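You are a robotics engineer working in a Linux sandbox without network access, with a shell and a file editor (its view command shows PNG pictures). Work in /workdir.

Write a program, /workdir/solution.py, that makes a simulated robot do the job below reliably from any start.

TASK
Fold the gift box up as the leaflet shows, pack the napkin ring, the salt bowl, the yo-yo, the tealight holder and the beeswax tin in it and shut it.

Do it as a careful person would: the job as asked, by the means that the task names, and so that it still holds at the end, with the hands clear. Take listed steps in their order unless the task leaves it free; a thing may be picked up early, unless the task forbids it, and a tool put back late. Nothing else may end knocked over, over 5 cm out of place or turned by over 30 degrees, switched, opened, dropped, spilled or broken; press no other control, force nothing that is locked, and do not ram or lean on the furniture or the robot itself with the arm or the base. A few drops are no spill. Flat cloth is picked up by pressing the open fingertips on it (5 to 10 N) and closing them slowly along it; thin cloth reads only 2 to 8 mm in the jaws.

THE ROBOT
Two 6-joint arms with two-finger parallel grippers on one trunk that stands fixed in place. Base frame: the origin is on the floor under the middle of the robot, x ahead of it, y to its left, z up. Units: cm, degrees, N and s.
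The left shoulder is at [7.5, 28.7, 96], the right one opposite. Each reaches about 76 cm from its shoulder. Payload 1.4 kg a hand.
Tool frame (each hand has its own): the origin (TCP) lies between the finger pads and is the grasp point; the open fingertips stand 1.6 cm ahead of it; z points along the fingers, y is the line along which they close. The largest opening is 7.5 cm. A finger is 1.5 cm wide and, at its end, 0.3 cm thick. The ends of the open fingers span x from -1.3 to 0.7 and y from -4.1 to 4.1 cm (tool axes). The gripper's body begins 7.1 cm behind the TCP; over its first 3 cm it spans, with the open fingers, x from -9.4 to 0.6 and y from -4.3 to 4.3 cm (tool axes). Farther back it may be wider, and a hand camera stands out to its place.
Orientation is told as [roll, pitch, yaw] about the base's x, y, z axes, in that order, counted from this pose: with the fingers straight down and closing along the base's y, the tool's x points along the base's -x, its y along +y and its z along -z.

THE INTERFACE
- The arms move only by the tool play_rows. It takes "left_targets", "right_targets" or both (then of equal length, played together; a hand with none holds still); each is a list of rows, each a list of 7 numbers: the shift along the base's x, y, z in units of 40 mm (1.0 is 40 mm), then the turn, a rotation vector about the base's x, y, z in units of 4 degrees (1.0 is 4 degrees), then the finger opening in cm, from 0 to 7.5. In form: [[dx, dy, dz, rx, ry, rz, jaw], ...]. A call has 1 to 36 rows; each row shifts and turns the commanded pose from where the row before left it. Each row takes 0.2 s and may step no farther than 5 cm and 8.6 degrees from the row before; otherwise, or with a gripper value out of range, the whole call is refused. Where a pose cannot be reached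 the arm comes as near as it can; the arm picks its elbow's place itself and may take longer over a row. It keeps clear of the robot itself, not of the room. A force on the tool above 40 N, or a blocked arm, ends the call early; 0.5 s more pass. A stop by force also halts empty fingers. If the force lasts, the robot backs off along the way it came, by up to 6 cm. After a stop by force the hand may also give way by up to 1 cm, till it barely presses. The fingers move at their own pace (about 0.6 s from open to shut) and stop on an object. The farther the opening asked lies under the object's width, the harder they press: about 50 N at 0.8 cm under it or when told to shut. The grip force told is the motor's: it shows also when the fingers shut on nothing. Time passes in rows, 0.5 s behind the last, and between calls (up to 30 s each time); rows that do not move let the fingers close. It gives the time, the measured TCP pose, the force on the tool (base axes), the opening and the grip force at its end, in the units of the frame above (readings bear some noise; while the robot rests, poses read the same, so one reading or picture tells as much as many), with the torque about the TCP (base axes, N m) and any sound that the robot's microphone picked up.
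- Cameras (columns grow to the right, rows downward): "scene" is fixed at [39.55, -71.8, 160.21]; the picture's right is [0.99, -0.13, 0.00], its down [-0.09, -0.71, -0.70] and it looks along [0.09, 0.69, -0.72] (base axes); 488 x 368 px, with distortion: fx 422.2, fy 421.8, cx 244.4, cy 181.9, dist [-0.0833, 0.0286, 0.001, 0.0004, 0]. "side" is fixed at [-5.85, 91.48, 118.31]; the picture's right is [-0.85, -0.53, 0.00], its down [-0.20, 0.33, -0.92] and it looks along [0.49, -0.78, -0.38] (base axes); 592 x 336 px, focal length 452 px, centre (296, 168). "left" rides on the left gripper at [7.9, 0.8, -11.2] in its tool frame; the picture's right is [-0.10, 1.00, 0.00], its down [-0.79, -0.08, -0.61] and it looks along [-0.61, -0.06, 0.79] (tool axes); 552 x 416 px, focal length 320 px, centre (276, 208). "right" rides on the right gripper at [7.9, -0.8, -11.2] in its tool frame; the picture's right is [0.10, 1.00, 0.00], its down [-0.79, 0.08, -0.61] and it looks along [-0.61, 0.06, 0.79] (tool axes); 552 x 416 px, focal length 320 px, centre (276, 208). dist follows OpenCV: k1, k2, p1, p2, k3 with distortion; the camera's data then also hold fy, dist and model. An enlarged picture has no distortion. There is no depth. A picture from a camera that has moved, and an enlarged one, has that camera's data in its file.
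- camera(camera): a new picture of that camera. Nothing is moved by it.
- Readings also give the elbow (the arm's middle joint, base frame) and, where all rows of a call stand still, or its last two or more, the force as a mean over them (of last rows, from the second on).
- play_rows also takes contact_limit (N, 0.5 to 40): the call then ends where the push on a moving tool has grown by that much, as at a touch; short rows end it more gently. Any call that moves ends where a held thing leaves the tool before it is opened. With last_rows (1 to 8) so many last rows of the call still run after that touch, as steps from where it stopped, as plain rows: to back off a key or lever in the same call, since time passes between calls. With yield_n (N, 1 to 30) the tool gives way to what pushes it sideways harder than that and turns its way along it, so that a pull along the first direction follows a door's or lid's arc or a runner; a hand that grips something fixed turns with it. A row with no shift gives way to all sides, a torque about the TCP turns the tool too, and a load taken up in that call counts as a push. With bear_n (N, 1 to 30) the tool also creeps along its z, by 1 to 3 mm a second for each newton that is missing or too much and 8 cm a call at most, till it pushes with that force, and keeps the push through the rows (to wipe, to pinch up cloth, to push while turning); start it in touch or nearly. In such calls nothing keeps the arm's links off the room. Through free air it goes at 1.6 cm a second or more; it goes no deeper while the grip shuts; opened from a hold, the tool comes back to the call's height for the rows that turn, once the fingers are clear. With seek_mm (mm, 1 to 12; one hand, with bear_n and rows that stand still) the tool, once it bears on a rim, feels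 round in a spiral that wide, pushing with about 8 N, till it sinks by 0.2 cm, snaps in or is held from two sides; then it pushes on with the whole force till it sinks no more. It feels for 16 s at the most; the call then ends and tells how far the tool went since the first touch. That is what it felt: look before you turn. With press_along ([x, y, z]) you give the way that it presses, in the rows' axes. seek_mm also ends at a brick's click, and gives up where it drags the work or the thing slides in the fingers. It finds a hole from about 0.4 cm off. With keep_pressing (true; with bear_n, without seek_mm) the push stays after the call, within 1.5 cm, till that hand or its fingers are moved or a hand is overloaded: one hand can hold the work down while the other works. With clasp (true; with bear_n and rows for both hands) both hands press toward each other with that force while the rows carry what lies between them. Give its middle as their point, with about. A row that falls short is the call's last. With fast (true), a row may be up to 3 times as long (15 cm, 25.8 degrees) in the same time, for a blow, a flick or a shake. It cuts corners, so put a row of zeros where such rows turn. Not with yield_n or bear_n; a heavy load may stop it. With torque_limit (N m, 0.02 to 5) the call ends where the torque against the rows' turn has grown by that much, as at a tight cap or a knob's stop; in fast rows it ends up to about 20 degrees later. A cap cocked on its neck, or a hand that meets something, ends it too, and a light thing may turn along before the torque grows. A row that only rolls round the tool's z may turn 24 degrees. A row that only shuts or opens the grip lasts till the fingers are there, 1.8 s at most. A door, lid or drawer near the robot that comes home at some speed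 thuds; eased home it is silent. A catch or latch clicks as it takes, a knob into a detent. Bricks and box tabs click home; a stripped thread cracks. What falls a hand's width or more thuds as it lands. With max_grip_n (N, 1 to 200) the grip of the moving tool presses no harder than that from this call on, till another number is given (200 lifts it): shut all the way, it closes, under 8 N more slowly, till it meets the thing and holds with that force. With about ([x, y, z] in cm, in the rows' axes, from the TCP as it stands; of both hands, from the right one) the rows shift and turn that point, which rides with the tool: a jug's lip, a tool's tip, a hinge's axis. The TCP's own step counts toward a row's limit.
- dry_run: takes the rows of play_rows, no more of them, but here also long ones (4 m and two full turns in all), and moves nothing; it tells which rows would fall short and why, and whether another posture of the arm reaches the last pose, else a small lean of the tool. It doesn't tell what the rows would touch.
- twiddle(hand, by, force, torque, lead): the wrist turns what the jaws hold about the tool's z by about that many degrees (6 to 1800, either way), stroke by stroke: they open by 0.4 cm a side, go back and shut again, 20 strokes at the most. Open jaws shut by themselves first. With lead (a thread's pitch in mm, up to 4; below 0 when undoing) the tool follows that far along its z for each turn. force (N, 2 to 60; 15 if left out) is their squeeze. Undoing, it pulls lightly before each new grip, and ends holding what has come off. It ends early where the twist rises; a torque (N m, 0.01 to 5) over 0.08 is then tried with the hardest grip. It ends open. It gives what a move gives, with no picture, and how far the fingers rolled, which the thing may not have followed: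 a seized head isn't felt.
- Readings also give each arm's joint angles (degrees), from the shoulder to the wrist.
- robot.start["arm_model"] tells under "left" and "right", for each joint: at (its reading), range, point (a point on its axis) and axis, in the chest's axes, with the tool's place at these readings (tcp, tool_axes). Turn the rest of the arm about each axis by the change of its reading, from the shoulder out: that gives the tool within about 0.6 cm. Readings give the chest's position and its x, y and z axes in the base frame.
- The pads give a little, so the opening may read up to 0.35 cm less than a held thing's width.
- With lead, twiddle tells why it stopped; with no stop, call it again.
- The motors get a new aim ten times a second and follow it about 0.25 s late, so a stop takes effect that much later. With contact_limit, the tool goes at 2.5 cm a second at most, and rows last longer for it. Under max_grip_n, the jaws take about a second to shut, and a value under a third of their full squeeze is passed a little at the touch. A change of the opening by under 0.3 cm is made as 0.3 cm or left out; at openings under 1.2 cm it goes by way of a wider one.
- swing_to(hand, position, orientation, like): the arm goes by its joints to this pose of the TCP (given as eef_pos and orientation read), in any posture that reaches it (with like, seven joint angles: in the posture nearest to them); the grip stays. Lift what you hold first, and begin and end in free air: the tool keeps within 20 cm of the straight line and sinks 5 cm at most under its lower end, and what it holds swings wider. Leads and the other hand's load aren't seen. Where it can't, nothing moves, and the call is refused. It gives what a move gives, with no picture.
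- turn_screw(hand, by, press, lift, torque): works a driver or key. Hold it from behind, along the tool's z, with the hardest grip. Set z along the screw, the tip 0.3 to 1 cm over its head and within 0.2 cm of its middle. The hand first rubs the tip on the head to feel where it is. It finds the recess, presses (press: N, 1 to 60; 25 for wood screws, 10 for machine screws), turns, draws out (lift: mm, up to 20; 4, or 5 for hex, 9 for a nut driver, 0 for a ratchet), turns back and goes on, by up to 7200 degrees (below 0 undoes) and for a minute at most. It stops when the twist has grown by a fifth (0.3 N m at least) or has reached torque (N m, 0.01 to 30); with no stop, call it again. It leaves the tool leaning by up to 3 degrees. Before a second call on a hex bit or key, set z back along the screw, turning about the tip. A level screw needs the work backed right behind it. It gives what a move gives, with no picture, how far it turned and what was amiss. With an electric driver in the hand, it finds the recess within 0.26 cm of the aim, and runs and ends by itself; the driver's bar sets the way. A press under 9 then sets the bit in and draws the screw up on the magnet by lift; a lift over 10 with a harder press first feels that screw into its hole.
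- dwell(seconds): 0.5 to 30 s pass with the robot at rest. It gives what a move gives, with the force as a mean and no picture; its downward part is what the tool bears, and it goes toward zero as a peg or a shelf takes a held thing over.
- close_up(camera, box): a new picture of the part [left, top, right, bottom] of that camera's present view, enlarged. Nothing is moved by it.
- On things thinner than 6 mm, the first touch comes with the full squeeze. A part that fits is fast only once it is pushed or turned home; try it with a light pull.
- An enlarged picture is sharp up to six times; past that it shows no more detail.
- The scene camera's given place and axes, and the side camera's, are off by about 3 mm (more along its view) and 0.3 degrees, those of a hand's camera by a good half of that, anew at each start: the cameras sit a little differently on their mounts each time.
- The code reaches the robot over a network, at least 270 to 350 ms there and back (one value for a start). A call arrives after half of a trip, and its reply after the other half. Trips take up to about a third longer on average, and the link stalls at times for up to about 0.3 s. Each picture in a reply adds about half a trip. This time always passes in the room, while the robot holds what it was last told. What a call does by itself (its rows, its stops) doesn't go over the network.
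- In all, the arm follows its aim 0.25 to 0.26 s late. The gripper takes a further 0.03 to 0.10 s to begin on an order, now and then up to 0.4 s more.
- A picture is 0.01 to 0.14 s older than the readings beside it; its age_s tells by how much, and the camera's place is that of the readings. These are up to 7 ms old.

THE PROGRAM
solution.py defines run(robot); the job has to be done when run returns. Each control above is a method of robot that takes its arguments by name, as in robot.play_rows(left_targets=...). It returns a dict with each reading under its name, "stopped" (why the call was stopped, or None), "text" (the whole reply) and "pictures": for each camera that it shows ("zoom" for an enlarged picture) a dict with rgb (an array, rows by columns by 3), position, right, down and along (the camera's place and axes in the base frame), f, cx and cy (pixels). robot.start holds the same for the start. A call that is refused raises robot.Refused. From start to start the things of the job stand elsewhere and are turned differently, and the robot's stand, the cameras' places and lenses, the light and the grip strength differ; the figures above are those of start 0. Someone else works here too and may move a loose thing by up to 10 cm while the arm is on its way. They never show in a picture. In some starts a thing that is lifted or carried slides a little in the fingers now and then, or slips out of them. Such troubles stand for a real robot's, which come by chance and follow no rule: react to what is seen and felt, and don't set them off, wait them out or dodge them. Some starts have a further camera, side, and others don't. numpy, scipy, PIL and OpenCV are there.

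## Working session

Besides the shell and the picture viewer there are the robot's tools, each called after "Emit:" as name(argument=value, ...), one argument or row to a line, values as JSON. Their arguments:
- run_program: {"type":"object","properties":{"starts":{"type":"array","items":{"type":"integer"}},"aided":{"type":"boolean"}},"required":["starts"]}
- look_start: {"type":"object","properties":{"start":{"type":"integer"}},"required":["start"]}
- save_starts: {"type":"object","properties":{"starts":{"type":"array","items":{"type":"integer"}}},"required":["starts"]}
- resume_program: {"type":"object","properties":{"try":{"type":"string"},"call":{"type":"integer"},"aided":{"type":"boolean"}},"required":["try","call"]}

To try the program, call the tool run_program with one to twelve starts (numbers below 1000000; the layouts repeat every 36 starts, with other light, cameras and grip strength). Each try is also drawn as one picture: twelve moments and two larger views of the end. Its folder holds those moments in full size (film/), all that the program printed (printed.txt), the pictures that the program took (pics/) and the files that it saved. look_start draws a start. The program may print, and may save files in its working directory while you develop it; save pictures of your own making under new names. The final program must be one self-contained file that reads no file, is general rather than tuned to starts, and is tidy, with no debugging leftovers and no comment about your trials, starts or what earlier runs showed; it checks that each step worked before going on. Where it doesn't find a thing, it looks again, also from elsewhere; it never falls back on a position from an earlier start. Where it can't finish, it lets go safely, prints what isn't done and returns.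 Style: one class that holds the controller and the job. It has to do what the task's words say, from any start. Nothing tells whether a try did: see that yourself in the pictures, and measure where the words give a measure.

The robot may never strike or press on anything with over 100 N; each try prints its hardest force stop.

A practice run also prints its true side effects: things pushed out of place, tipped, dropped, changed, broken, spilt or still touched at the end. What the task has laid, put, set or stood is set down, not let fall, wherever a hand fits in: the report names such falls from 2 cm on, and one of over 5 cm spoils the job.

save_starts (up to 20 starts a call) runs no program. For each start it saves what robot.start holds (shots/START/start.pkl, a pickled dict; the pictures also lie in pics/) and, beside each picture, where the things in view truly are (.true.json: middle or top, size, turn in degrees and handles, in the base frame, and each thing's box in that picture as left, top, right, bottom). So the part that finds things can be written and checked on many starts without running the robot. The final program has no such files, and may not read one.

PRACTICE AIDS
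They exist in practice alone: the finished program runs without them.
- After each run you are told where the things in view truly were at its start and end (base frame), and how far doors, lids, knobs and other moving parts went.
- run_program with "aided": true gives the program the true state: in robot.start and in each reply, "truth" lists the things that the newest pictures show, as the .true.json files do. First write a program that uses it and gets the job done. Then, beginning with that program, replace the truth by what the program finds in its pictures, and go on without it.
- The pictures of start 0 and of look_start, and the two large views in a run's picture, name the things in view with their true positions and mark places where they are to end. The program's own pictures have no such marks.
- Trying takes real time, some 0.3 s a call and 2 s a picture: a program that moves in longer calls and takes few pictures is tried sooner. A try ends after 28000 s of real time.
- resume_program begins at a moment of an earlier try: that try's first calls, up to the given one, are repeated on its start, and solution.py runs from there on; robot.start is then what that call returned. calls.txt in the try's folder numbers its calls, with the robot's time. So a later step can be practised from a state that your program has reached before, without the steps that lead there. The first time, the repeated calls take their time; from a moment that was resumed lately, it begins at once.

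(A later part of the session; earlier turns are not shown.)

View /workdir/pics/grid0.png

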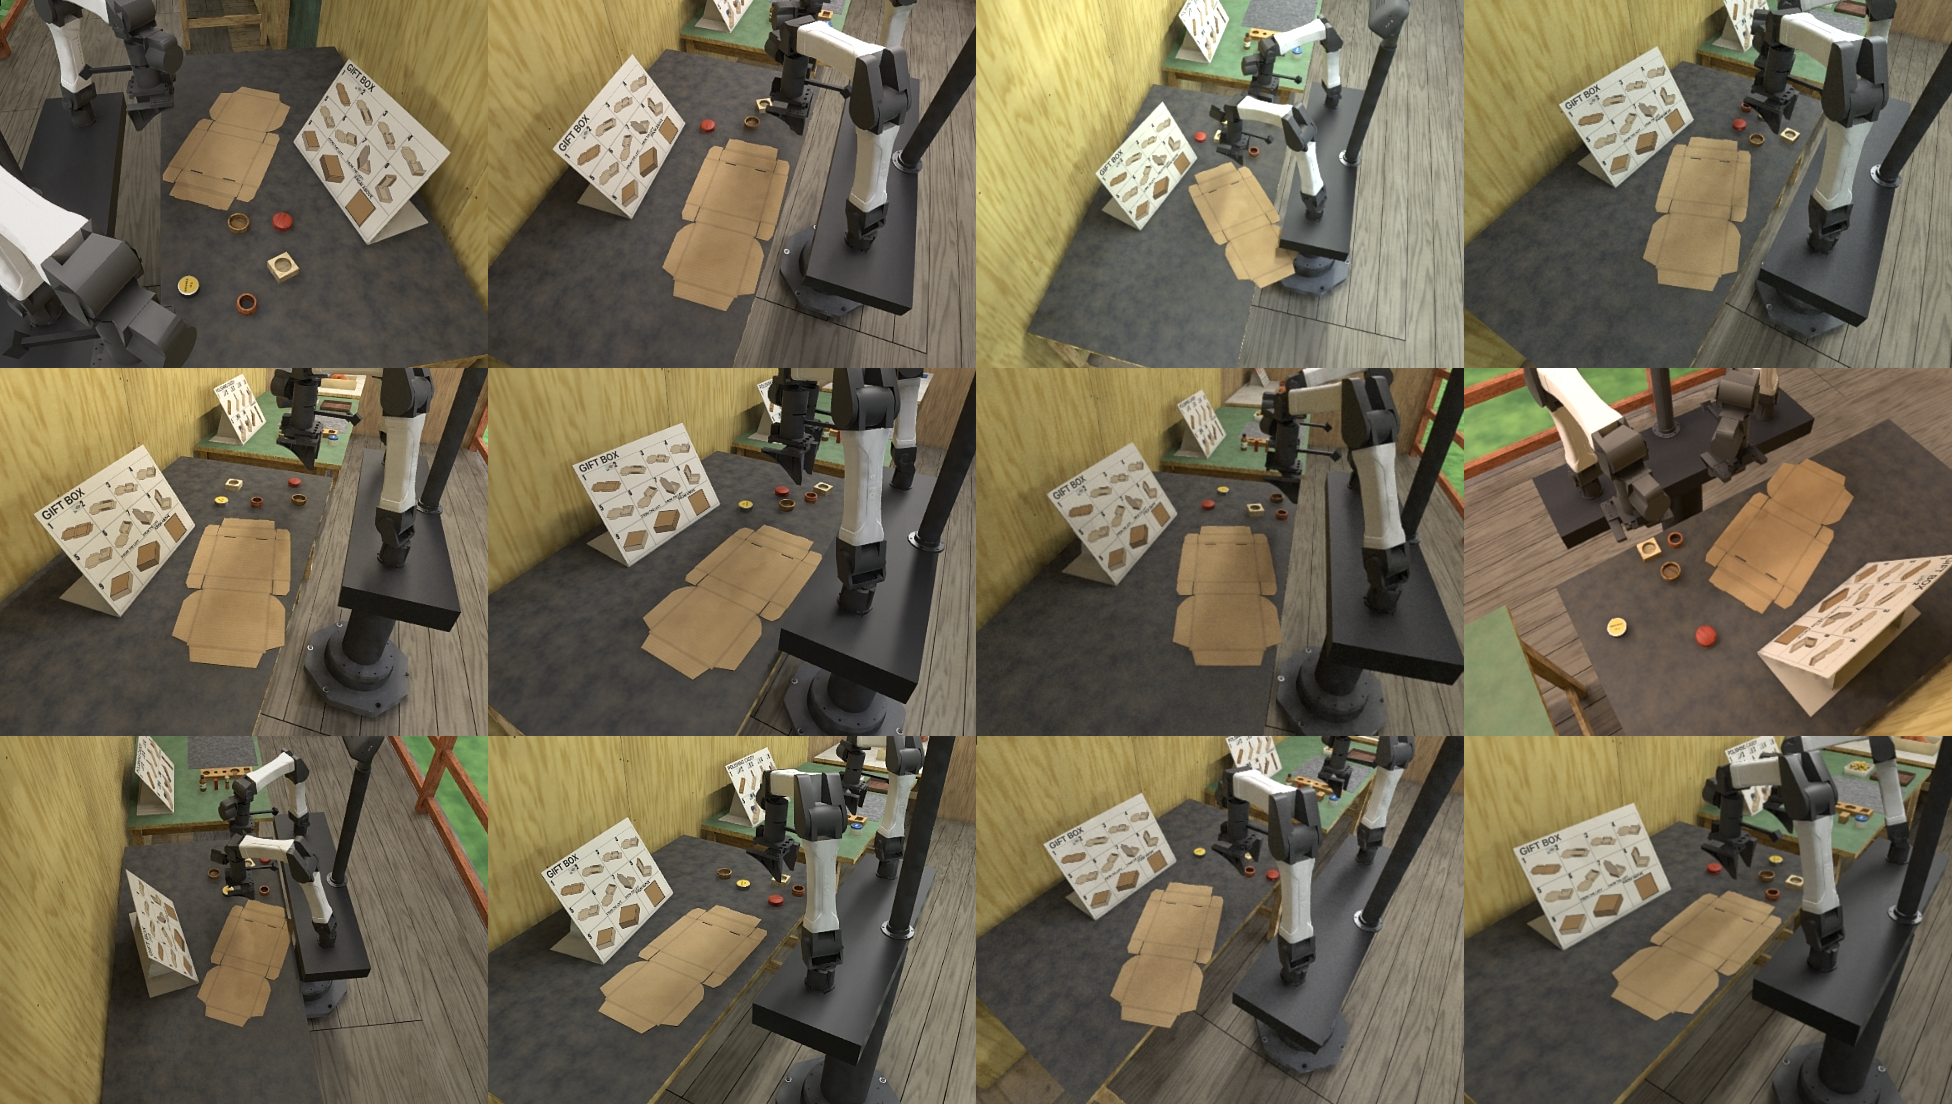

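Emit:
run_program(
  starts=[0],
  aided=true,
)

```text
start 0: the program ran to its end; ended at 1 s after 3 calls; force stops 0; side effects: none; picture: runs/003_start0/film.png
truly, at the start (base frame, cm): gift box middle [45.5, 22.0, 74.1], turned -27.0 degrees; napkin ring middle [45.6, -28.0, 75.2], turned -80.0 degrees; gift box inside top [45.6, 22.1, 74.3], turned -27.0 degrees; salt bowl middle [46.6, -5.3, 75.2], turned -37.0 degrees; yo-yo middle [57.9, -6.2, 75.2], turned -117.0 degrees; tealight holder middle [55.3, -19.6, 75.2], turned 21.0 degrees; beeswax tin middle [33.1, -21.8, 75.0], turned 81.0 degrees; gift box left front ear middle [29.7, 16.2, 74.1], turned to -0.0 degrees (shut 90.0, open 0.0); gift box inner wall middle [37.6, 6.2, 74.1], turned to 0.0 degrees (shut 90.0, open 0.0); gift box wall top middle [38.8, 8.6, 74.1], turned to -0.0 degrees (shut 90.0, open 0.0); gift box front wall middle [40.1, 11.1, 74.1], turned to -0.0 degrees (shut 90.0, open 0.0); gift box left side middle [35.2, 27.2, 74.1], turned to 0.0 degrees (shut 90.0, open 0.0); gift box right front ear middle [50.4, 5.8, 74.1], turned to -0.0 degrees (shut 90.0, open 0.0); gift box right side middle [55.9, 16.7, 74.1], turned to 0.0 degrees (shut 90.0, open 0.0); gift box left back ear middle [40.6, 38.0, 74.1], turned to 0.0 degrees (shut 90.0, open 0.0); gift box back wall middle [51.0, 32.8, 74.1], turned to -0.0 degrees (shut 90.0, open 0.0)
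truly, at the end (base frame, cm): gift box middle [45.5, 22.0, 74.1], turned -27.0 degrees; napkin ring middle [45.6, -28.0, 75.2], turned -80.0 degrees; gift box inside top [45.6, 22.1, 74.3], turned -27.0 degrees; salt bowl middle [46.6, -5.3, 75.2], turned -37.0 degrees; yo-yo middle [57.9, -6.2, 75.2], turned -117.0 degrees; tealight holder middle [55.3, -19.6, 75.2], turned 21.0 degrees; beeswax tin middle [33.1, -21.8, 75.0], turned 81.0 degrees; gift box left front ear middle [29.7, 16.2, 74.1], turned to -0.0 degrees (shut 90.0, open 0.0); gift box inner wall middle [37.6, 6.2, 74.1], turned to 0.0 degrees (shut 90.0, open 0.0); gift box wall top middle [38.8, 8.6, 74.1], turned to -0.0 degrees (shut 90.0, open 0.0); gift box front wall middle [40.1, 11.1, 74.1], turned to -0.0 degrees (shut 90.0, open 0.0); gift box left side middle [35.2, 27.2, 74.1], turned to 0.0 degrees (shut 90.0, open 0.0); gift box right front ear middle [50.4, 5.8, 74.1], turned to -0.0 degrees (shut 90.0, open 0.0); gift box right side middle [55.9, 16.7, 74.1], turned to 0.0 degrees (shut 90.0, open 0.0); gift box left back ear middle [40.6, 38.0, 74.1], turned to 0.0 degrees (shut 90.0, open 0.0); gift box back wall middle [51.0, 32.8, 74.1], turned to -0.0 degrees (shut 90.0, open 0.0)
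truly, parts that move: gift box left front ear turns from 90 (shut) to 0 (open) degrees: -0 at the start, -0 to -0 on the way, -0 at the end; gift box inner wall turns from 90 (shut) to 0 (open) degrees: 0 at the start, 0 to 0 on the way, 0 at the end; gift box wall top turns from 90 (shut) to 0 (open) degrees: -0 at the start, -0 to -0 on the way, -0 at the end; gift box front wall turns from 90 (shut) to 0 (open) degrees: -0 at the start, -0 to -0 on the way, -0 at the end; gift box left side turns from 90 (shut) to 0 (open) degrees: 0 at the start, 0 to 0 on the way, 0 at the end; gift box right front ear turns from 90 (shut) to 0 (open) degrees: -0 at the start, -0 to -0 on the way, -0 at the end; gift box right side turns from 90 (shut) to 0 (open) degrees: 0 at the start, 0 to 0 on the way, 0 at the end; gift box left back ear turns from 90 (shut) to 0 (open) degrees: 0 at the start, 0 to 0 on the way, 0 at the end
```

```bash
cd /workdir; ls -R runs; cat runs/003_start0/calls.txt; cat runs/003_start0/pics/001*.json
```

```text
runs:
003_start0

runs/003_start0:
calls.txt
film
film.png
pics
printed.txt
solution.py

runs/003_start0/film:
00_0s.png
01_0s.png
02_0s.png
03_0s.png
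04_0s.png
05_0s.png
06_1s.png
07_1s.png
08_1s.png
09_1s.png
10_1s.png
11_1s.png

runs/003_start0/pics:
000_left.json
000_left.png
000_right.json
000_right.png
000_scene.json
000_scene.png
000_side.json
000_side.png
001_zoom.json
001_zoom.png
002_zoom.json
002_zoom.png
003_zoom.json
003_zoom.png
1 0.2 s close_up
2 0.6 s close_up
3 1.0 s close_up
{"position": [39.55, -71.8, 160.21], "right": [0.9914, -0.1311, 0.0], "down": [-0.0943, -0.7126, -0.6952], "along": [0.0912, 0.6892, -0.7188], "f": 850.1, "cx": -24.2, "cy": 273.6, "age_s": 0.018}
```

View /workdir/runs/003_start0/pics/001_zoom.png

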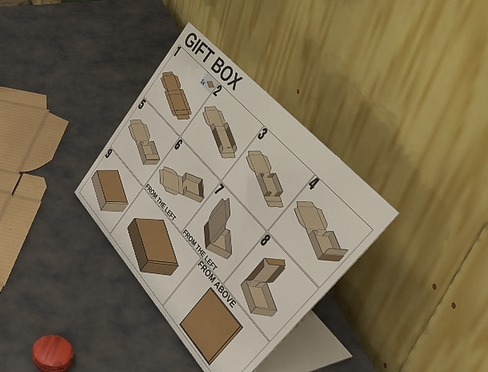

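View /workdir/runs/003_start0/pics/002_zoom.png

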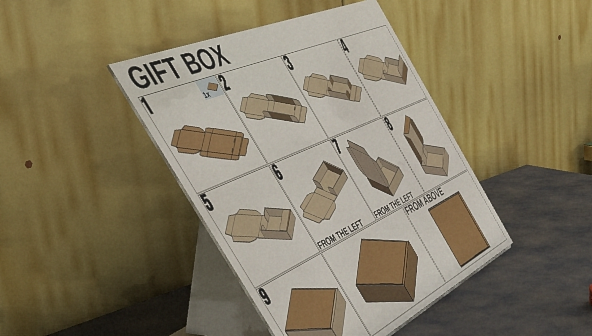

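View /workdir/runs/003_start0/pics/003_zoom.png

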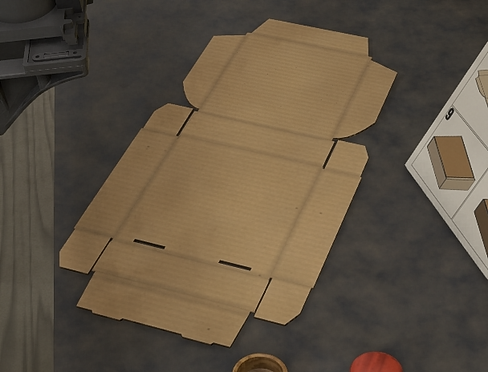

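View /workdir/runs/003_start0/film.png

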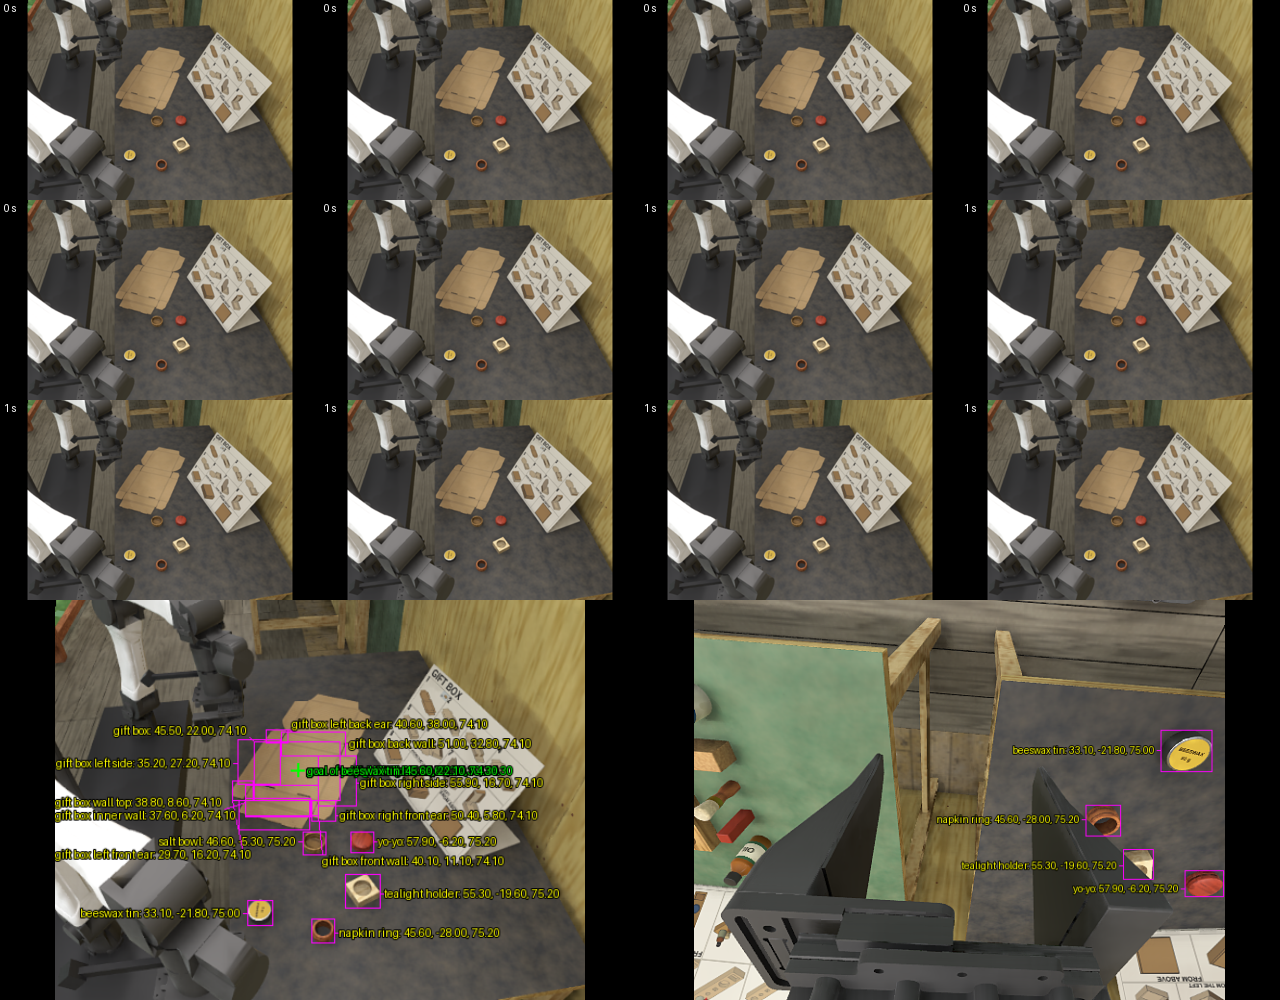

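```bash
cd /workdir; cat > solution.py <<'E'
def run(robot):
    # side zoom coordinates -> original
    for (u,v) in [(210,140),(275,108),(333,88),(383,68),(260,222),(325,190),(375,165),(425,145),(315,310),(387,270),(458,228)]:
        s=155/592*1.364
        x=172.5+(u-296)*s; y=105+(v-168)*s
        robot.close_up(camera="side", box=[int(x-30),int(y-17),int(x+30),int(y+17)])
    print(robot.start['truth'])
    print([a for a in dir(robot) if not a.startswith('_')])
E
```

```text
(no output)
```

Emit:
run_program(
  starts=[0],
  aided=true,
)

```text
start 0: the program ran to its end; ended at 5 s after 11 calls; force stops 0; side effects: none; picture: runs/004_start0/film.png
truly, at the start (base frame, cm): gift box middle [45.5, 22.0, 74.1], turned -27.0 degrees; napkin ring middle [45.6, -28.0, 75.2], turned -80.0 degrees; gift box inside top [45.6, 22.1, 74.3], turned -27.0 degrees; salt bowl middle [46.6, -5.3, 75.2], turned -37.0 degrees; yo-yo middle [57.9, -6.2, 75.2], turned -117.0 degrees; tealight holder middle [55.3, -19.6, 75.2], turned 21.0 degrees; beeswax tin middle [33.1, -21.8, 75.0], turned 81.0 degrees; gift box left front ear middle [29.7, 16.2, 74.1], turned to -0.0 degrees (shut 90.0, open 0.0); gift box inner wall middle [37.6, 6.2, 74.1], turned to 0.0 degrees (shut 90.0, open 0.0); gift box wall top middle [38.8, 8.6, 74.1], turned to -0.0 degrees (shut 90.0, open 0.0); gift box front wall middle [40.1, 11.1, 74.1], turned to -0.0 degrees (shut 90.0, open 0.0); gift box left side middle [35.2, 27.2, 74.1], turned to 0.0 degrees (shut 90.0, open 0.0); gift box right front ear middle [50.4, 5.8, 74.1], turned to -0.0 degrees (shut 90.0, open 0.0); gift box right side middle [55.9, 16.7, 74.1], turned to 0.0 degrees (shut 90.0, open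 0.0); gift box left back ear middle [40.6, 38.0, 74.1], turned to 0.0 degrees (shut 90.0, open 0.0); gift box back wall middle [51.0, 32.8, 74.1], turned to -0.0 degrees (shut 90.0, open 0.0)
truly, at the end (base frame, cm): gift box middle [45.5, 22.0, 74.1], turned -27.0 degrees; napkin ring middle [45.6, -28.0, 75.2], turned -80.0 degrees; gift box inside top [45.6, 22.1, 74.3], turned -27.0 degrees; salt bowl middle [46.6, -5.3, 75.2], turned -37.0 degrees; yo-yo middle [57.9, -6.2, 75.2], turned -117.0 degrees; tealight holder middle [55.3, -19.6, 75.2], turned 21.0 degrees; beeswax tin middle [33.1, -21.8, 75.0], turned 81.0 degrees; gift box left front ear middle [29.7, 16.2, 74.1], turned to -0.0 degrees (shut 90.0, open 0.0); gift box inner wall middle [37.6, 6.2, 74.1], turned to 0.0 degrees (shut 90.0, open 0.0); gift box wall top middle [38.8, 8.6, 74.1], turned to -0.0 degrees (shut 90.0, open 0.0); gift box front wall middle [40.1, 11.1, 74.1], turned to -0.0 degrees (shut 90.0, open 0.0); gift box left side middle [35.2, 27.2, 74.1], turned to 0.0 degrees (shut 90.0, open 0.0); gift box right front ear middle [50.4, 5.8, 74.1], turned to -0.0 degrees (shut 90.0, open 0.0); gift box right side middle [55.9, 16.7, 74.1], turned to 0.0 degrees (shut 90.0, open 0.0); gift box left back ear middle [40.6, 38.0, 74.1], turned to 0.0 degrees (shut 90.0, open 0.0); gift box back wall middle [51.0, 32.8, 74.1], turned to -0.0 degrees (shut 90.0, open 0.0)
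truly, parts that move: gift box left front ear turns from 90 (shut) to 0 (open) degrees: -0 at the start, -0 to -0 on the way, -0 at the end; gift box inner wall turns from 90 (shut) to 0 (open) degrees: 0 at the start, 0 to 0 on the way, 0 at the end; gift box wall top turns from 90 (shut) to 0 (open) degrees: -0 at the start, -0 to -0 on the way, -0 at the end; gift box front wall turns from 90 (shut) to 0 (open) degrees: -0 at the start, -0 to -0 on the way, -0 at the end; gift box left side turns from 90 (shut) to 0 (open) degrees: 0 at the start, 0 to 0 on the way, 0 at the end; gift box right front ear turns from 90 (shut) to 0 (open) degrees: -0 at the start, -0 to -0 on the way, -0 at the end; gift box right side turns from 90 (shut) to 0 (open) degrees: 0 at the start, 0 to 0 on the way, 0 at the end; gift box left back ear turns from 90 (shut) to 0 (open) degrees: 0 at the start, 0 to 0 on the way, 0 at the end
}, {'name': 'napkin ring', 'centre': [45.6, -28.0, 75.2], 'size': [4.6, 4.4, 2.4], 'yaw': -80.0, 'tilt': 0, 'foot_top_z': [74.0, 76.4]}, {'name': 'gift box inside', 'top': [45.6, 22.1, 74.3], 'size': [15.6, 15.6], 'yaw': -27.0}, {'name': 'salt bowl', 'centre': [46.6, -5.3, 75.2], 'size': [5.4, 5.1, 2.3], 'yaw': -37.0, 'tilt': 0, 'foot_top_z': [74.0, 76.3]}, {'name': 'yo-yo', 'centre': [57.9, -6.2, 75.2], 'size': [5.2, 5.2, 2.4], 'yaw': -117.0, 'tilt': 0, 'foot_top_z': [74.0, 76.4]}, {'name': 'tealight holder', 'centre': [55.3, -19.6, 75.2], 'size': [5.4, 5.4, 2.4], 'yaw': 21.0, 'tilt': 0, 'foot_top_z': [74.0, 76.4]}, {'name': 'beeswax tin', 'centre': [33.1, -21.8, 75.0], 'size': [5.0, 5.0, 2.0], 'yaw': 81.0, 'tilt': 0, 'foot_top_z': [74.0, 76.0]}, {'name': 'gift box left front ear', 'centre': [29.7, 16.2, 74.1], 'handles': [[29.5, 13.8, 74.1]], 'moves':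 'turns', 'axis': [-0.89, 0.45, 0.0], 'pivot': [30.9, 18.9, 74.1], 'now': -0.0, 'shut_open': [90.0, 0.0]}, {'name': 'gift box inner wall', 'centre': [37.6, 6.2, 74.1], 'handles': [[36.9, 4.8, 74.1]], 'moves': 'turns', 'axis': [-0.89, 0.45, 0.0], 'pivot': [38.7, 8.4, 74.1], 'now': 0.0, 'shut_open': [90.0, 0.0]}, {'name': 'gift box wall top', 'centre': [38.8, 8.6, 74.1], 'moves': 'turns', 'axis': [-0.89, 0.45, 0.0], 'pivot': [39.0, 9.0, 74.1], 'now': -0.0, 'shut_open': [90.0, 0.0]}, {'name': 'gift box front wall', 'centre': [40.1, 11.1, 74.1], 'moves': 'turns', 'axis': [-0.89, 0.45, 0.0], 'pivot': [41.2, 13.3, 74.1], 'now': -0.0, 'shut_open': [90.0, 0.0]}, {'name': 'gift box left side', 'centre': [35.2, 27.2, 74.1], 'moves': 'turns', 'axis': [0.45, 0.89, 0.0], 'pivot': [37.4, 26.1, 74.1], 'now': 0.0, 'shut_open': [90.0, 0.0]}, {'name': 'gift box right front ear', 'centre': [50.4, 5.8, 74.1], 'handles': [[49.0, 4.0, 74.1]], 'moves': 'turns', 'axis': [-0.89, 0.45, 0.0], 'pivot': [51.8, 8.4, 74.1], 'now': -0.0, 'shut_open': [90.0, 0.0]}, {'name': 'gift box right side', 'centre': [55.9, 16.7, 74.1], 'moves': 'turns', 'axis': [-0.45, -0.89, 0.0], 'pivot': [53.7, 17.9, 74.1], 'now': 0.0, 'shut_open': [90.0, 0.0]}, {'name': 'gift box left back ear', 'centre': [40.6, 38.0, 74.1], 'handles': [[42.4, 39.4, 74.1]], 'moves': 'turns', 'axis': [0.89, -0.45, 0.0], 'pivot': [39.3, 35.5, 74.1], 'now': 0.0, 'shut_open': [90.0, 0.0]}, {'name': 'gift box back wall', 'centre': [51.0, 32.8, 74.1], 'moves': 'turns', 'axis': [0.89, -0.45, 0.0], 'pivot': [49.9, 30.6, 74.1], 'now': -0.0, 'shut_open': [90.0, 0.0]}]
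['Refused', 'start']
```

```bash
cd /workdir; python3 - <<'E'
import cv2, numpy as np, glob
ims=[cv2.imread(f) for f in sorted(glob.glob('runs/004_start0/pics/*zoom.png'))]
ims.append(ims[0]*0)
g=np.vstack([np.hstack(ims[r*3:r*3+3]) for r in range(4)])
cv2.imwrite('pics/leaf.png',g)
E
grep -l "lid" shots/*/pics/*.true.json | head -40
```

```text
shots/10/pics/000_left.true.json
shots/10/pics/000_right.true.json
shots/10/pics/000_scene.true.json
shots/10/pics/000_side.true.json
shots/12/pics/000_left.true.json
shots/12/pics/000_right.true.json
shots/12/pics/000_scene.true.json
shots/12/pics/000_side.true.json
shots/18/pics/000_left.true.json
shots/18/pics/000_right.true.json
shots/18/pics/000_scene.true.json
shots/18/pics/000_side.true.json
shots/20/pics/000_left.true.json
shots/20/pics/000_right.true.json
shots/20/pics/000_scene.true.json
shots/20/pics/000_side.true.json
shots/24/pics/000_left.true.json
shots/24/pics/000_right.true.json
shots/24/pics/000_scene.true.json
shots/24/pics/000_side.true.json
shots/25/pics/000_left.true.json
shots/25/pics/000_right.true.json
shots/25/pics/000_scene.true.json
shots/25/pics/000_side.true.json
shots/27/pics/000_left.true.json
shots/27/pics/000_right.true.json
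shots/27/pics/000_scene.true.json
shots/27/pics/000_side.true.json
shots/3/pics/000_left.true.json
shots/3/pics/000_right.true.json
shots/3/pics/000_scene.true.json
shots/3/pics/000_side.true.json
shots/30/pics/000_left.true.json
shots/30/pics/000_right.true.json
shots/30/pics/000_scene.true.json
shots/30/pics/000_side.true.json
shots/6/pics/000_left.true.json
shots/6/pics/000_right.true.json
shots/6/pics/000_scene.true.json
shots/6/pics/000_side.true.json
```

View /workdir/pics/leaf.png

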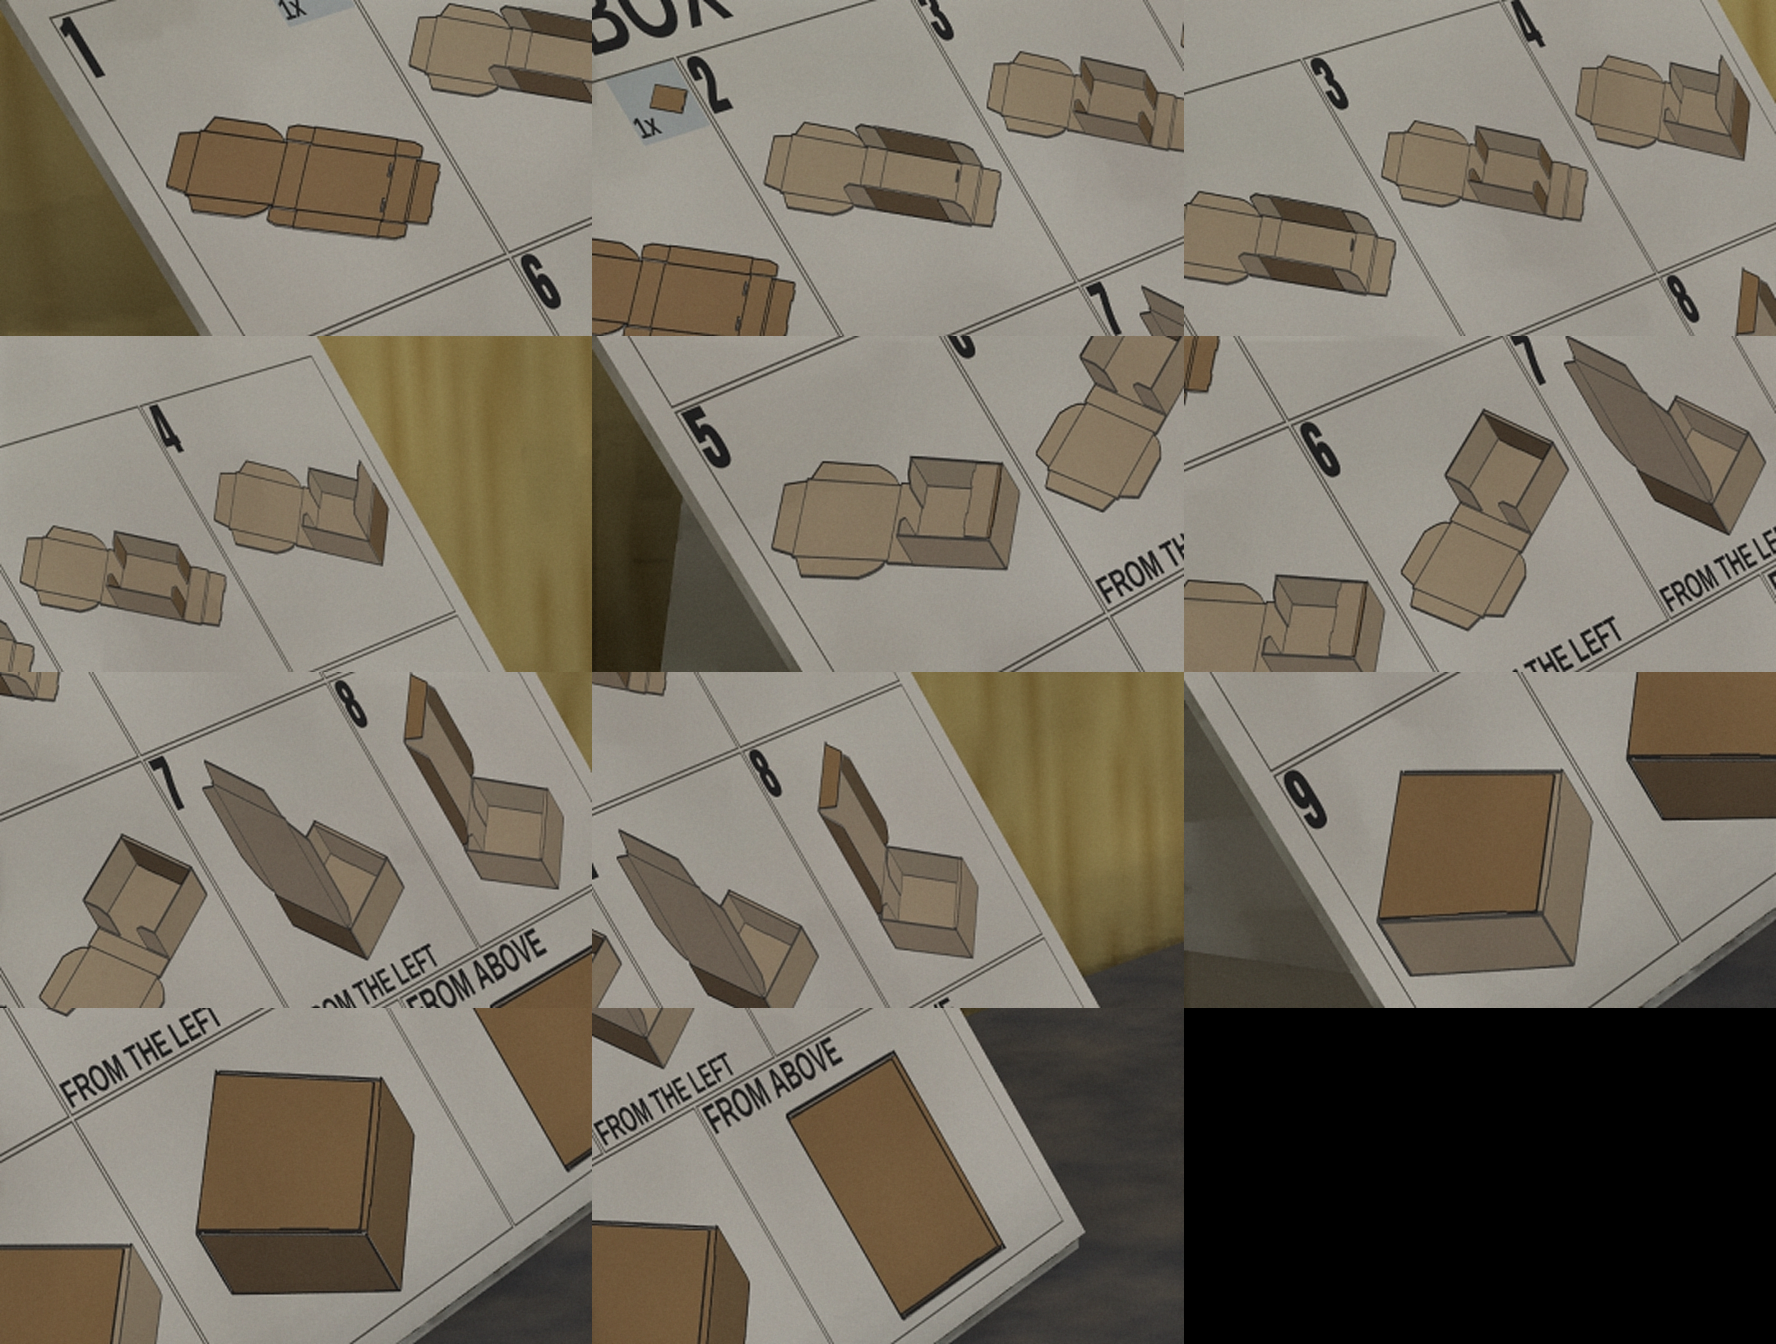

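```bash
cd /workdir; python3 - <<'E'
import json,glob,sys,pickle
import numpy as np, collections
acc=collections.defaultdict(list)
for s in range(36):
    d={}
    for f in glob.glob(f'shots/{s}/pics/*.true.json'):
        for t in json.load(open(f))['things']:
            t.pop('box',None); d[t['name']]=t
    b=d['gift box']; c=np.array(b['centre'])
    print(s,len(d),[k[9:] for k in d if k.startswith('gift box ') and k[9:] not in('inside',)])
    y=np.radians(b['yaw'])
    if 'gift box back wall' in d and 'gift box inner wall' in d:
        v=np.array(d['gift box back wall']['centre'])-np.array(d['gift box inner wall']['handles'][0]); y=np.arctan2(v[1],v[0])-np.pi/2
    R=np.array([[np.cos(y),np.sin(y),0],[-np.sin(y),np.cos(y),0],[0,0,1]])
    for k,t in d.items():
        if 'pivot' in t:
            h=R@(np.array(t['handles'][0])-c) if 'handles' in t else [0,0,0]
            acc[k].append(np.r_[R@(np.array(t['centre'])-c),R@(np.array(t['pivot'])-c),R@np.array(t['axis']),h,t['shut_open']])
np.set_printoptions(precision=2,suppress=True,linewidth=200)
for k,v in acc.items(): print(k,len(v),np.mean(v,0))
E
```

```text
0 16 ['left front ear', 'inner wall', 'wall top', 'front wall', 'left side', 'right front ear', 'right side', 'left back ear', 'back wall']
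1 16 ['left front ear', 'left side', 'front wall', 'wall top', 'inner wall', 'left back ear', 'back wall', 'right front ear', 'right side']
2 16 ['left side', 'left front ear', 'front wall', 'wall top', 'inner wall', 'left back ear', 'back wall', 'right side', 'right front ear']
3 16 ['left side', 'left front ear', 'left back ear', 'inner wall', 'wall top', 'front wall', 'back wall', 'left lid wing', 'lid']
4 16 ['left front ear', 'left side', 'front wall', 'inner wall', 'wall top', 'left back ear', 'back wall', 'right front ear', 'right side']
5 16 ['left front ear', 'front wall', 'wall top', 'inner wall', 'left side', 'right front ear', 'right side', 'left back ear', 'back wall']
6 16 ['left side', 'left front ear', 'left back ear', 'front wall', 'wall top', 'inner wall', 'back wall', 'left lid wing', 'right side']
7 16 ['left side', 'left front ear', 'left back ear', 'front wall', 'back wall', 'wall top', 'inner wall', 'left lid wing', 'right side']
8 16 ['front wall', 'wall top', 'right front ear', 'inner wall', 'right side', 'left front ear', 'left side', 'back wall', 'right back ear']
9 16 ['left front ear', 'left side', 'front wall', 'wall top', 'inner wall', 'left back ear', 'right front ear', 'back wall', 'right side']
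10 16 ['left side', 'left front ear', 'left back ear', 'front wall', 'wall top', 'inner wall', 'back wall', 'left lid wing', 'right side']
11 16 ['left side', 'front wall', 'left front ear', 'wall top', 'inner wall', 'back wall', 'left back ear', 'right side', 'right front ear']
12 16 ['left side', 'left front ear', 'left back ear', 'front wall', 'wall top', 'inner wall', 'back wall', 'right side', 'left lid wing']
13 16 ['left front ear', 'left side', 'front wall', 'wall top', 'inner wall', 'left back ear', 'right front ear', 'back wall', 'right side']
14 15 ['left front ear', 'left side', 'wall top', 'front wall', 'inner wall', 'left back ear', 'right front ear', 'back wall']
15 16 ['left front ear', 'front wall', 'wall top', 'inner wall', 'left side', 'right front ear', 'right side', 'left back ear', 'back wall']
16 16 ['front wall', 'left front ear', 'wall top', 'inner wall', 'left side', 'right front ear', 'right side', 'back wall', 'left back ear']
17 16 ['left side', 'left front ear', 'front wall', 'wall top', 'left back ear', 'back wall', 'inner wall', 'right side', 'right front ear']
18 16 ['left side', 'left back ear', 'left front ear', 'back wall', 'front wall', 'wall top', 'left lid wing', 'inner wall', 'right side']
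19 16 ['left side', 'left front ear', 'left back ear', 'front wall', 'wall top', 'inner wall', 'back wall', 'right side', 'right front ear']
20 16 ['left side', 'left front ear', 'left back ear', 'front wall', 'wall top', 'inner wall', 'back wall', 'left lid wing']
21 16 ['left side', 'left front ear', 'left back ear', 'front wall', 'wall top', 'inner wall', 'back wall', 'right side', 'right front ear']
22 16 ['left front ear', 'left side', 'front wall', 'wall top', 'inner wall', 'left back ear', 'back wall', 'right front ear', 'right side']
23 16 ['front wall', 'left side', 'wall top', 'right side', 'back wall', 'left front ear', 'inner wall', 'right front ear', 'left back ear']
24 16 ['left side', 'left front ear', 'left back ear', 'front wall', 'wall top', 'back wall', 'inner wall', 'right side', 'left lid wing']
25 16 ['left side', 'left front ear', 'left back ear', 'front wall', 'back wall', 'wall top', 'inner wall', 'right side', 'left lid wing']
26 16 ['left front ear', 'left side', 'front wall', 'inner wall', 'wall top', 'left back ear', 'back wall', 'right side', 'right front ear']
27 16 ['left side', 'left front ear', 'left back ear', 'front wall', 'back wall', 'wall top', 'inner wall', 'left lid wing', 'right side']
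28 16 ['left front ear', 'inner wall', 'left side', 'wall top', 'front wall', 'left back ear', 'right front ear', 'right side', 'back wall']
29 16 ['left front ear', 'left side', 'left back ear', 'front wall', 'wall top', 'inner wall']
30 15 ['left side', 'left front ear', 'left back ear', 'inner wall', 'wall top', 'front wall', 'back wall', 'left lid wing']
31 16 ['left front ear', 'left side', 'front wall', 'wall top', 'inner wall', 'left back ear', 'right front ear']
32 16 ['left front ear', 'front wall', 'wall top', 'left side', 'inner wall', 'right front ear', 'right side', 'left back ear', 'back wall']
33 16 ['left front ear', 'left side', 'wall top', 'front wall', 'inner wall', 'left back ear']
34 16 ['front wall', 'wall top', 'inner wall', 'left front ear', 'right front ear', 'left side', 'right side', 'back wall', 'left back ear']
35 16 ['left front ear', 'left side', 'wall top', 'inner wall', 'front wall', 'left back ear', 'right front ear', 'back wall', 'right side']
gift box left front ear 36 [-11.59 -12.25   0.   -11.66  -9.33   0.    -1.     0.     0.   -10.61 -14.53   0.    90.     0.  ]
gift box inner wall 36 [ -0.   -17.67   0.     0.01 -15.24   0.    -1.     0.     0.    -0.01 -19.28   0.    90.     0.  ]
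gift box wall top 36 [ -0.   -14.93   0.     0.   -14.57   0.    -1.     0.     0.     0.     0.     0.    90.     0.  ]
gift box front wall 36 [  0.   -12.13   0.     0.    -9.67   0.    -1.     0.     0.     0.     0.     0.    90.     0.  ]
gift box left side 36 [-11.62   0.     0.    -9.15  -0.01   0.     0.     1.     0.     0.     0.     0.    90.     0.  ]
gift box right front ear 23 [ 11.6  -12.25   0.    11.66  -9.33   0.    -1.     0.     0.    11.17 -14.53   0.    90.     0.  ]
gift box right side 29 [11.62 -0.01  0.    9.15 -0.01  0.   -0.   -1.    0.    0.    0.    0.   90.    0.  ]
gift box left back ear 35 [-11.59  12.06   0.   -11.67   9.31   0.     1.    -0.     0.   -10.6   14.16   0.    90.     0.  ]
gift box back wall 33 [-0.   12.11  0.    0.    9.64  0.    1.   -0.    0.    0.    0.    0.   90.    0.  ]
gift box left lid wing 11 [-10.61  24.03   0.    -8.69  23.72   0.     0.     1.     0.   -11.95  25.15   0.    90.     0.  ]
gift box lid 1 [-0.02 23.74  0.    0.03 14.52  0.    1.   -0.    0.    0.    0.    0.   90.    0.  ]
gift box right back ear 1 [11.59 12.1   0.   11.68  9.32  0.    1.    0.    0.   11.13 14.19  0.   90.    0.  ]
```

```bash
cd /workdir; pip list 2>/dev/null | head -50; which gcc g++ cc; cat > solution.py <<'E'
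import numpy as np, time
def proj(c,p):
    d=np.array(p)-c['position']; z=d@c['along']
    return c['cx']+c['f']*(d@c['right'])/z, c['cy']+c['f']*(d@c['down'])/z, z
def zoom(robot,cam,p,r):
    c=robot.start['pictures'][cam]
    u,v,z=proj(c,p); h,w=c['rgb'].shape[:2]; a=c['f']*r/z; b=a*w/h
    return robot.close_up(camera=cam, box=[int(max(0,u-b)),int(max(0,v-a)),int(min(w,u+b)),int(min(h,v+a))])
def run(robot):
    c=np.array([45.5,22,74.3]); y=np.radians(-27); ex=np.array([np.cos(y),np.sin(y),0]); ey=np.array([-np.sin(y),np.cos(y),0])
    for v in (-12,8,28):
        zoom(robot,'scene',c+ey*v,13)
    for yaw in (-7.5,-97.5):
        r=robot.swing_to(hand='right',position=[38,-30,95],orientation=[0,0,yaw])
        print(r['text'])
        zoom(robot,'scene',[38,-30,103],14)
    for yaw in (-32,-122,58):
        try:
            r=robot.swing_to(hand='left',position=[35,30,88],orientation=[0,0,yaw+64])
            print(r['text'])
            zoom(robot,'side',[35,30,98],14)
            zoom(robot,'side',[35,30,90],5)
        except robot.Refused as e: print(e)
    r=robot.play_rows(left_targets=[[0,0,0,0,0,0,0]]*3)
    print(r['text'],list(r),list(r['pictures']))
    zoom(robot,'side',[35,30,90],5)
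    print(robot.dry_run(left_targets=[[5,0,0,0,0,0,0]]*4))
E
```

```text
which: no gcc in (/usr/local/sbin:/usr/local/bin:/usr/sbin:/usr/bin:/sbin:/bin)
which: no g++ in (/usr/local/sbin:/usr/local/bin:/usr/sbin:/usr/bin:/sbin:/bin)
which: no cc in (/usr/local/sbin:/usr/local/bin:/usr/sbin:/usr/bin:/sbin:/bin)
```

Emit:
run_program(
  starts=[0],
)

```text
start 0: the program ran to its end; ended at 15 s after 19 calls; force stops 0; side effects: none; picture: runs/005_start0/film.png
truly, at the start (base frame, cm): gift box middle [45.5, 22.0, 74.1], turned -27.0 degrees; napkin ring middle [45.6, -28.0, 75.2], turned -80.0 degrees; gift box inside top [45.6, 22.1, 74.3], turned -27.0 degrees; salt bowl middle [46.6, -5.3, 75.2], turned -37.0 degrees; yo-yo middle [57.9, -6.2, 75.2], turned -117.0 degrees; tealight holder middle [55.3, -19.6, 75.2], turned 21.0 degrees; beeswax tin middle [33.1, -21.8, 75.0], turned 81.0 degrees; gift box left front ear middle [29.7, 16.2, 74.1], turned to -0.0 degrees (shut 90.0, open 0.0); gift box inner wall middle [37.6, 6.2, 74.1], turned to 0.0 degrees (shut 90.0, open 0.0); gift box wall top middle [38.8, 8.6, 74.1], turned to -0.0 degrees (shut 90.0, open 0.0); gift box front wall middle [40.1, 11.1, 74.1], turned to -0.0 degrees (shut 90.0, open 0.0); gift box left side middle [35.2, 27.2, 74.1], turned to 0.0 degrees (shut 90.0, open 0.0); gift box right front ear middle [50.4, 5.8, 74.1], turned to -0.0 degrees (shut 90.0, open 0.0); gift box right side middle [55.9, 16.7, 74.1], turned to 0.0 degrees (shut 90.0, open 0.0); gift box left back ear middle [40.6, 38.0, 74.1], turned to 0.0 degrees (shut 90.0, open 0.0); gift box back wall middle [51.0, 32.8, 74.1], turned to -0.0 degrees (shut 90.0, open 0.0)
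truly, at the end (base frame, cm): gift box middle [45.5, 22.0, 74.1], turned -27.0 degrees; napkin ring middle [45.6, -28.0, 75.2], turned -80.0 degrees; gift box inside top [45.6, 22.1, 74.3], turned -27.0 degrees; salt bowl middle [46.6, -5.3, 75.2], turned -37.0 degrees; yo-yo middle [57.9, -6.2, 75.2], turned -117.0 degrees; tealight holder middle [55.3, -19.6, 75.2], turned 21.0 degrees; beeswax tin middle [33.1, -21.8, 75.0], turned 81.0 degrees; gift box left side middle [35.2, 27.2, 74.1], turned to 0.0 degrees (shut 90.0, open 0.0); gift box left back ear middle [40.6, 38.0, 74.1], turned to 0.0 degrees (shut 90.0, open 0.0); gift box left front ear middle [29.7, 16.2, 74.1], turned to -0.0 degrees (shut 90.0, open 0.0); gift box back wall middle [51.0, 32.8, 74.1], turned to -0.0 degrees (shut 90.0, open 0.0); gift box front wall middle [40.1, 11.1, 74.1], turned to -0.0 degrees (shut 90.0, open 0.0); gift box wall top middle [38.8, 8.6, 74.1], turned to -0.0 degrees (shut 90.0, open 0.0); gift box left lid wing middle [46.9, 48.2, 74.1], turned to 0.0 degrees (shut 90.0, open 0.0); gift box inner wall middle [37.6, 6.2, 74.1], turned to 0.0 degrees (shut 90.0, open 0.0); gift box right side middle [55.9, 16.7, 74.1], turned to 0.0 degrees (shut 90.0, open 0.0)
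truly, parts that move: gift box left front ear turns from 90 (shut) to 0 (open) degrees: -0 at the start, -0 to -0 on the way, -0 at the end; gift box inner wall turns from 90 (shut) to 0 (open) degrees: 0 at the start, 0 to 0 on the way, 0 at the end; gift box wall top turns from 90 (shut) to 0 (open) degrees: -0 at the start, -0 to -0 on the way, -0 at the end; gift box front wall turns from 90 (shut) to 0 (open) degrees: -0 at the start, -0 to -0 on the way, -0 at the end; gift box left side turns from 90 (shut) to 0 (open) degrees: 0 at the start, 0 to 0 on the way, 0 at the end; gift box right front ear turns from 90 (shut) to 0 (open) degrees: -0 at the start, -0 to -0 on the way, -0 at the end; gift box right side turns from 90 (shut) to 0 (open) degrees: 0 at the start, 0 to 0 on the way, 0 at the end; gift box left back ear turns from 90 (shut) to 0 (open) degrees: 0 at the start, 0 to 0 on the way, 0 at the end
0]
chest axes: [[1.0, 0.0, 0.0], [0.0, 1.0, 0.0], [0.0, 0.0, 1.0]]
time_s: 11.7
left_eef_pos: [34.94, 29.92, 87.92]
left_orientation: [0.2, -0.3, 121.5]
left_contact_force: [-1.8, 0.3, -0.7]
left_ft_torque: [0.0, -0.03, -0.03]
left_gripper_width: 7.5
left_gripper_force: 0.0
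left_joint angles: [-7.7, 4.4, 0.0, 123.7, 52.3, 90.2, 113.8]
left_elbow: [10.01, 30.52, 122.3]
right_eef_pos: [38.05, -29.96, 94.91]
right_orientation: [-0.1, 0.0, -97.4]
right_contact_force: [0.0, 0.0, 0.3]
right_ft_torque: [-0.03, -0.03, 0.02]
right_gripper_width: 7.5
right_gripper_force: 0.0
right_joint angles: [-7.8, 10.4, 0.0, 100.2, 69.4, 90.0, 89.6]
right_elbow: [12.7, -30.9, 121.99]
chest position: [-0.01, -0.0, 96.0]
chest axes: [[1.0, 0.0, 0.0], [0.0, 1.0, 0.0], [0.0, 0.0, 1.0]]
time_s: 14.3
left_eef_pos: [34.94, 29.97, 87.94]
left_orientation: [0.1, -0.2, 121.8]
left_contact_force: [-0.3, 0.5, 0.3]
left_mean force: [-0.17, -0.2, -0.03]
left_ft_torque: [0.02, -0.01, -0.03]
left_gripper_width: 0.0
left_gripper_force: 34.3
left_joint angles: [-7.9, 4.2, 0.0, 123.7, 52.2, 90.2, 113.9]
left_elbow: [9.9, 30.5, 122.3]
right_eef_pos: [38.05, -29.97, 94.92]
right_orientation: [-0.1, 0.0, -97.4]
right_contact_force: [-0.1, -0.1, 0.6]
right_mean force: [0.22, 0.09, -0.01]
right_ft_torque: [-0.01, 0.04, -0.01]
right_gripper_width: 7.5
right_gripper_force: 0.0
right_joint angles: [-7.8, 10.4, 0.0, 100.2, 69.5, 90.0, 89.6]
right_elbow: [12.7, -30.9, 121.99]
left joints allow a turn about the tool's z of: [240.0, 0.0]
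chest position: [-0.01, -0.0, 96.0]
chest axes: [[1.0, 0.0, 0.0], [0.0, 1.0, 0.0], [0.0, 0.0, 1.0]] ['stopped', 'text', 'time_s', 'left_eef_pos', 'left_orientation', 'left_contact_force', 'left_mean force', 'left_ft_torque', 'left_gripper_width', 'left_gripper_force', 'left_joint angles', 'left_elbow', 'right_eef_pos', 'right_orientation', 'right_contact_force', 'right_mean force', 'right_ft_torque', 'right_gripper_width', 'right_gripper_force', 'right_joint angles', 'right_elbow', "left joints allow a turn about the tool's z of", 'chest position', 'chest axes', 'pictures'] []
{'stopped': None, 'text': 'left hand would fall short: row 2, 3, 4 (row 2: joint 4, 6 at its end (1 is at the shoulder); short by 15.9 cm and 0.0 degrees; no clear posture reaches the last pose from here)', 'left hand would fall short': 'row 2, 3, 4 (row 2: joint 4, 6 at its end (1 is at the shoulder); short by 15.9 cm and 0.0 degrees; no clear posture reaches the last pose from here)', 'pictures': {}}
```

```bash
cd /workdir; ls runs/005_start0/pics/*.png; grep -n -i "refus\|cannot\|can't" runs/005_start0/printed.txt; cat > mont.py <<'E'
import cv2, numpy as np, sys
def mont(files,out,cols=3,w=None):
    ims=[cv2.imread(f) if isinstance(f,str) else f for f in files]
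    if w: ims=[cv2.resize(i,(w,int(i.shape[0]*w/i.shape[1])),interpolation=cv2.INTER_AREA) for i in ims]
    H=max(i.shape[0] for i in ims);W=max(i.shape[1] for i in ims)
    rows=(len(ims)+cols-1)//cols
    g=np.zeros((rows*H,cols*W,3),np.uint8)
    for k,i in enumerate(ims):
        i=i.copy()
        if isinstance(files[k],str): cv2.putText(i,files[k].split('/')[-1][:-4],(3,14),0,0.5,(0,255,255),1)
        g[k//cols*H:k//cols*H+i.shape[0],k%cols*W:k%cols*W+i.shape[1]]=i
    cv2.imwrite(out,g)
if __name__=='__main__':
    mont(sys.argv[3:],'pics/m.png',int(sys.argv[1]),int(sys.argv[2]) or None)
E
python3 mont.py 3 0 $(ls runs/005_start0/pics/*zoom.png | tail -n +4)
```

```text
runs/005_start0/pics/000_left.png
runs/005_start0/pics/000_right.png
runs/005_start0/pics/000_scene.png
runs/005_start0/pics/000_side.png
runs/005_start0/pics/001_zoom.png
runs/005_start0/pics/002_zoom.png
runs/005_start0/pics/003_zoom.png
runs/005_start0/pics/005_zoom.png
runs/005_start0/pics/007_zoom.png
runs/005_start0/pics/010_zoom.png
runs/005_start0/pics/011_zoom.png
runs/005_start0/pics/013_zoom.png
runs/005_start0/pics/014_zoom.png
runs/005_start0/pics/017_zoom.png
runs/005_start0/pics/018_zoom.png
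runs/005_start0/pics/020_zoom.png
```

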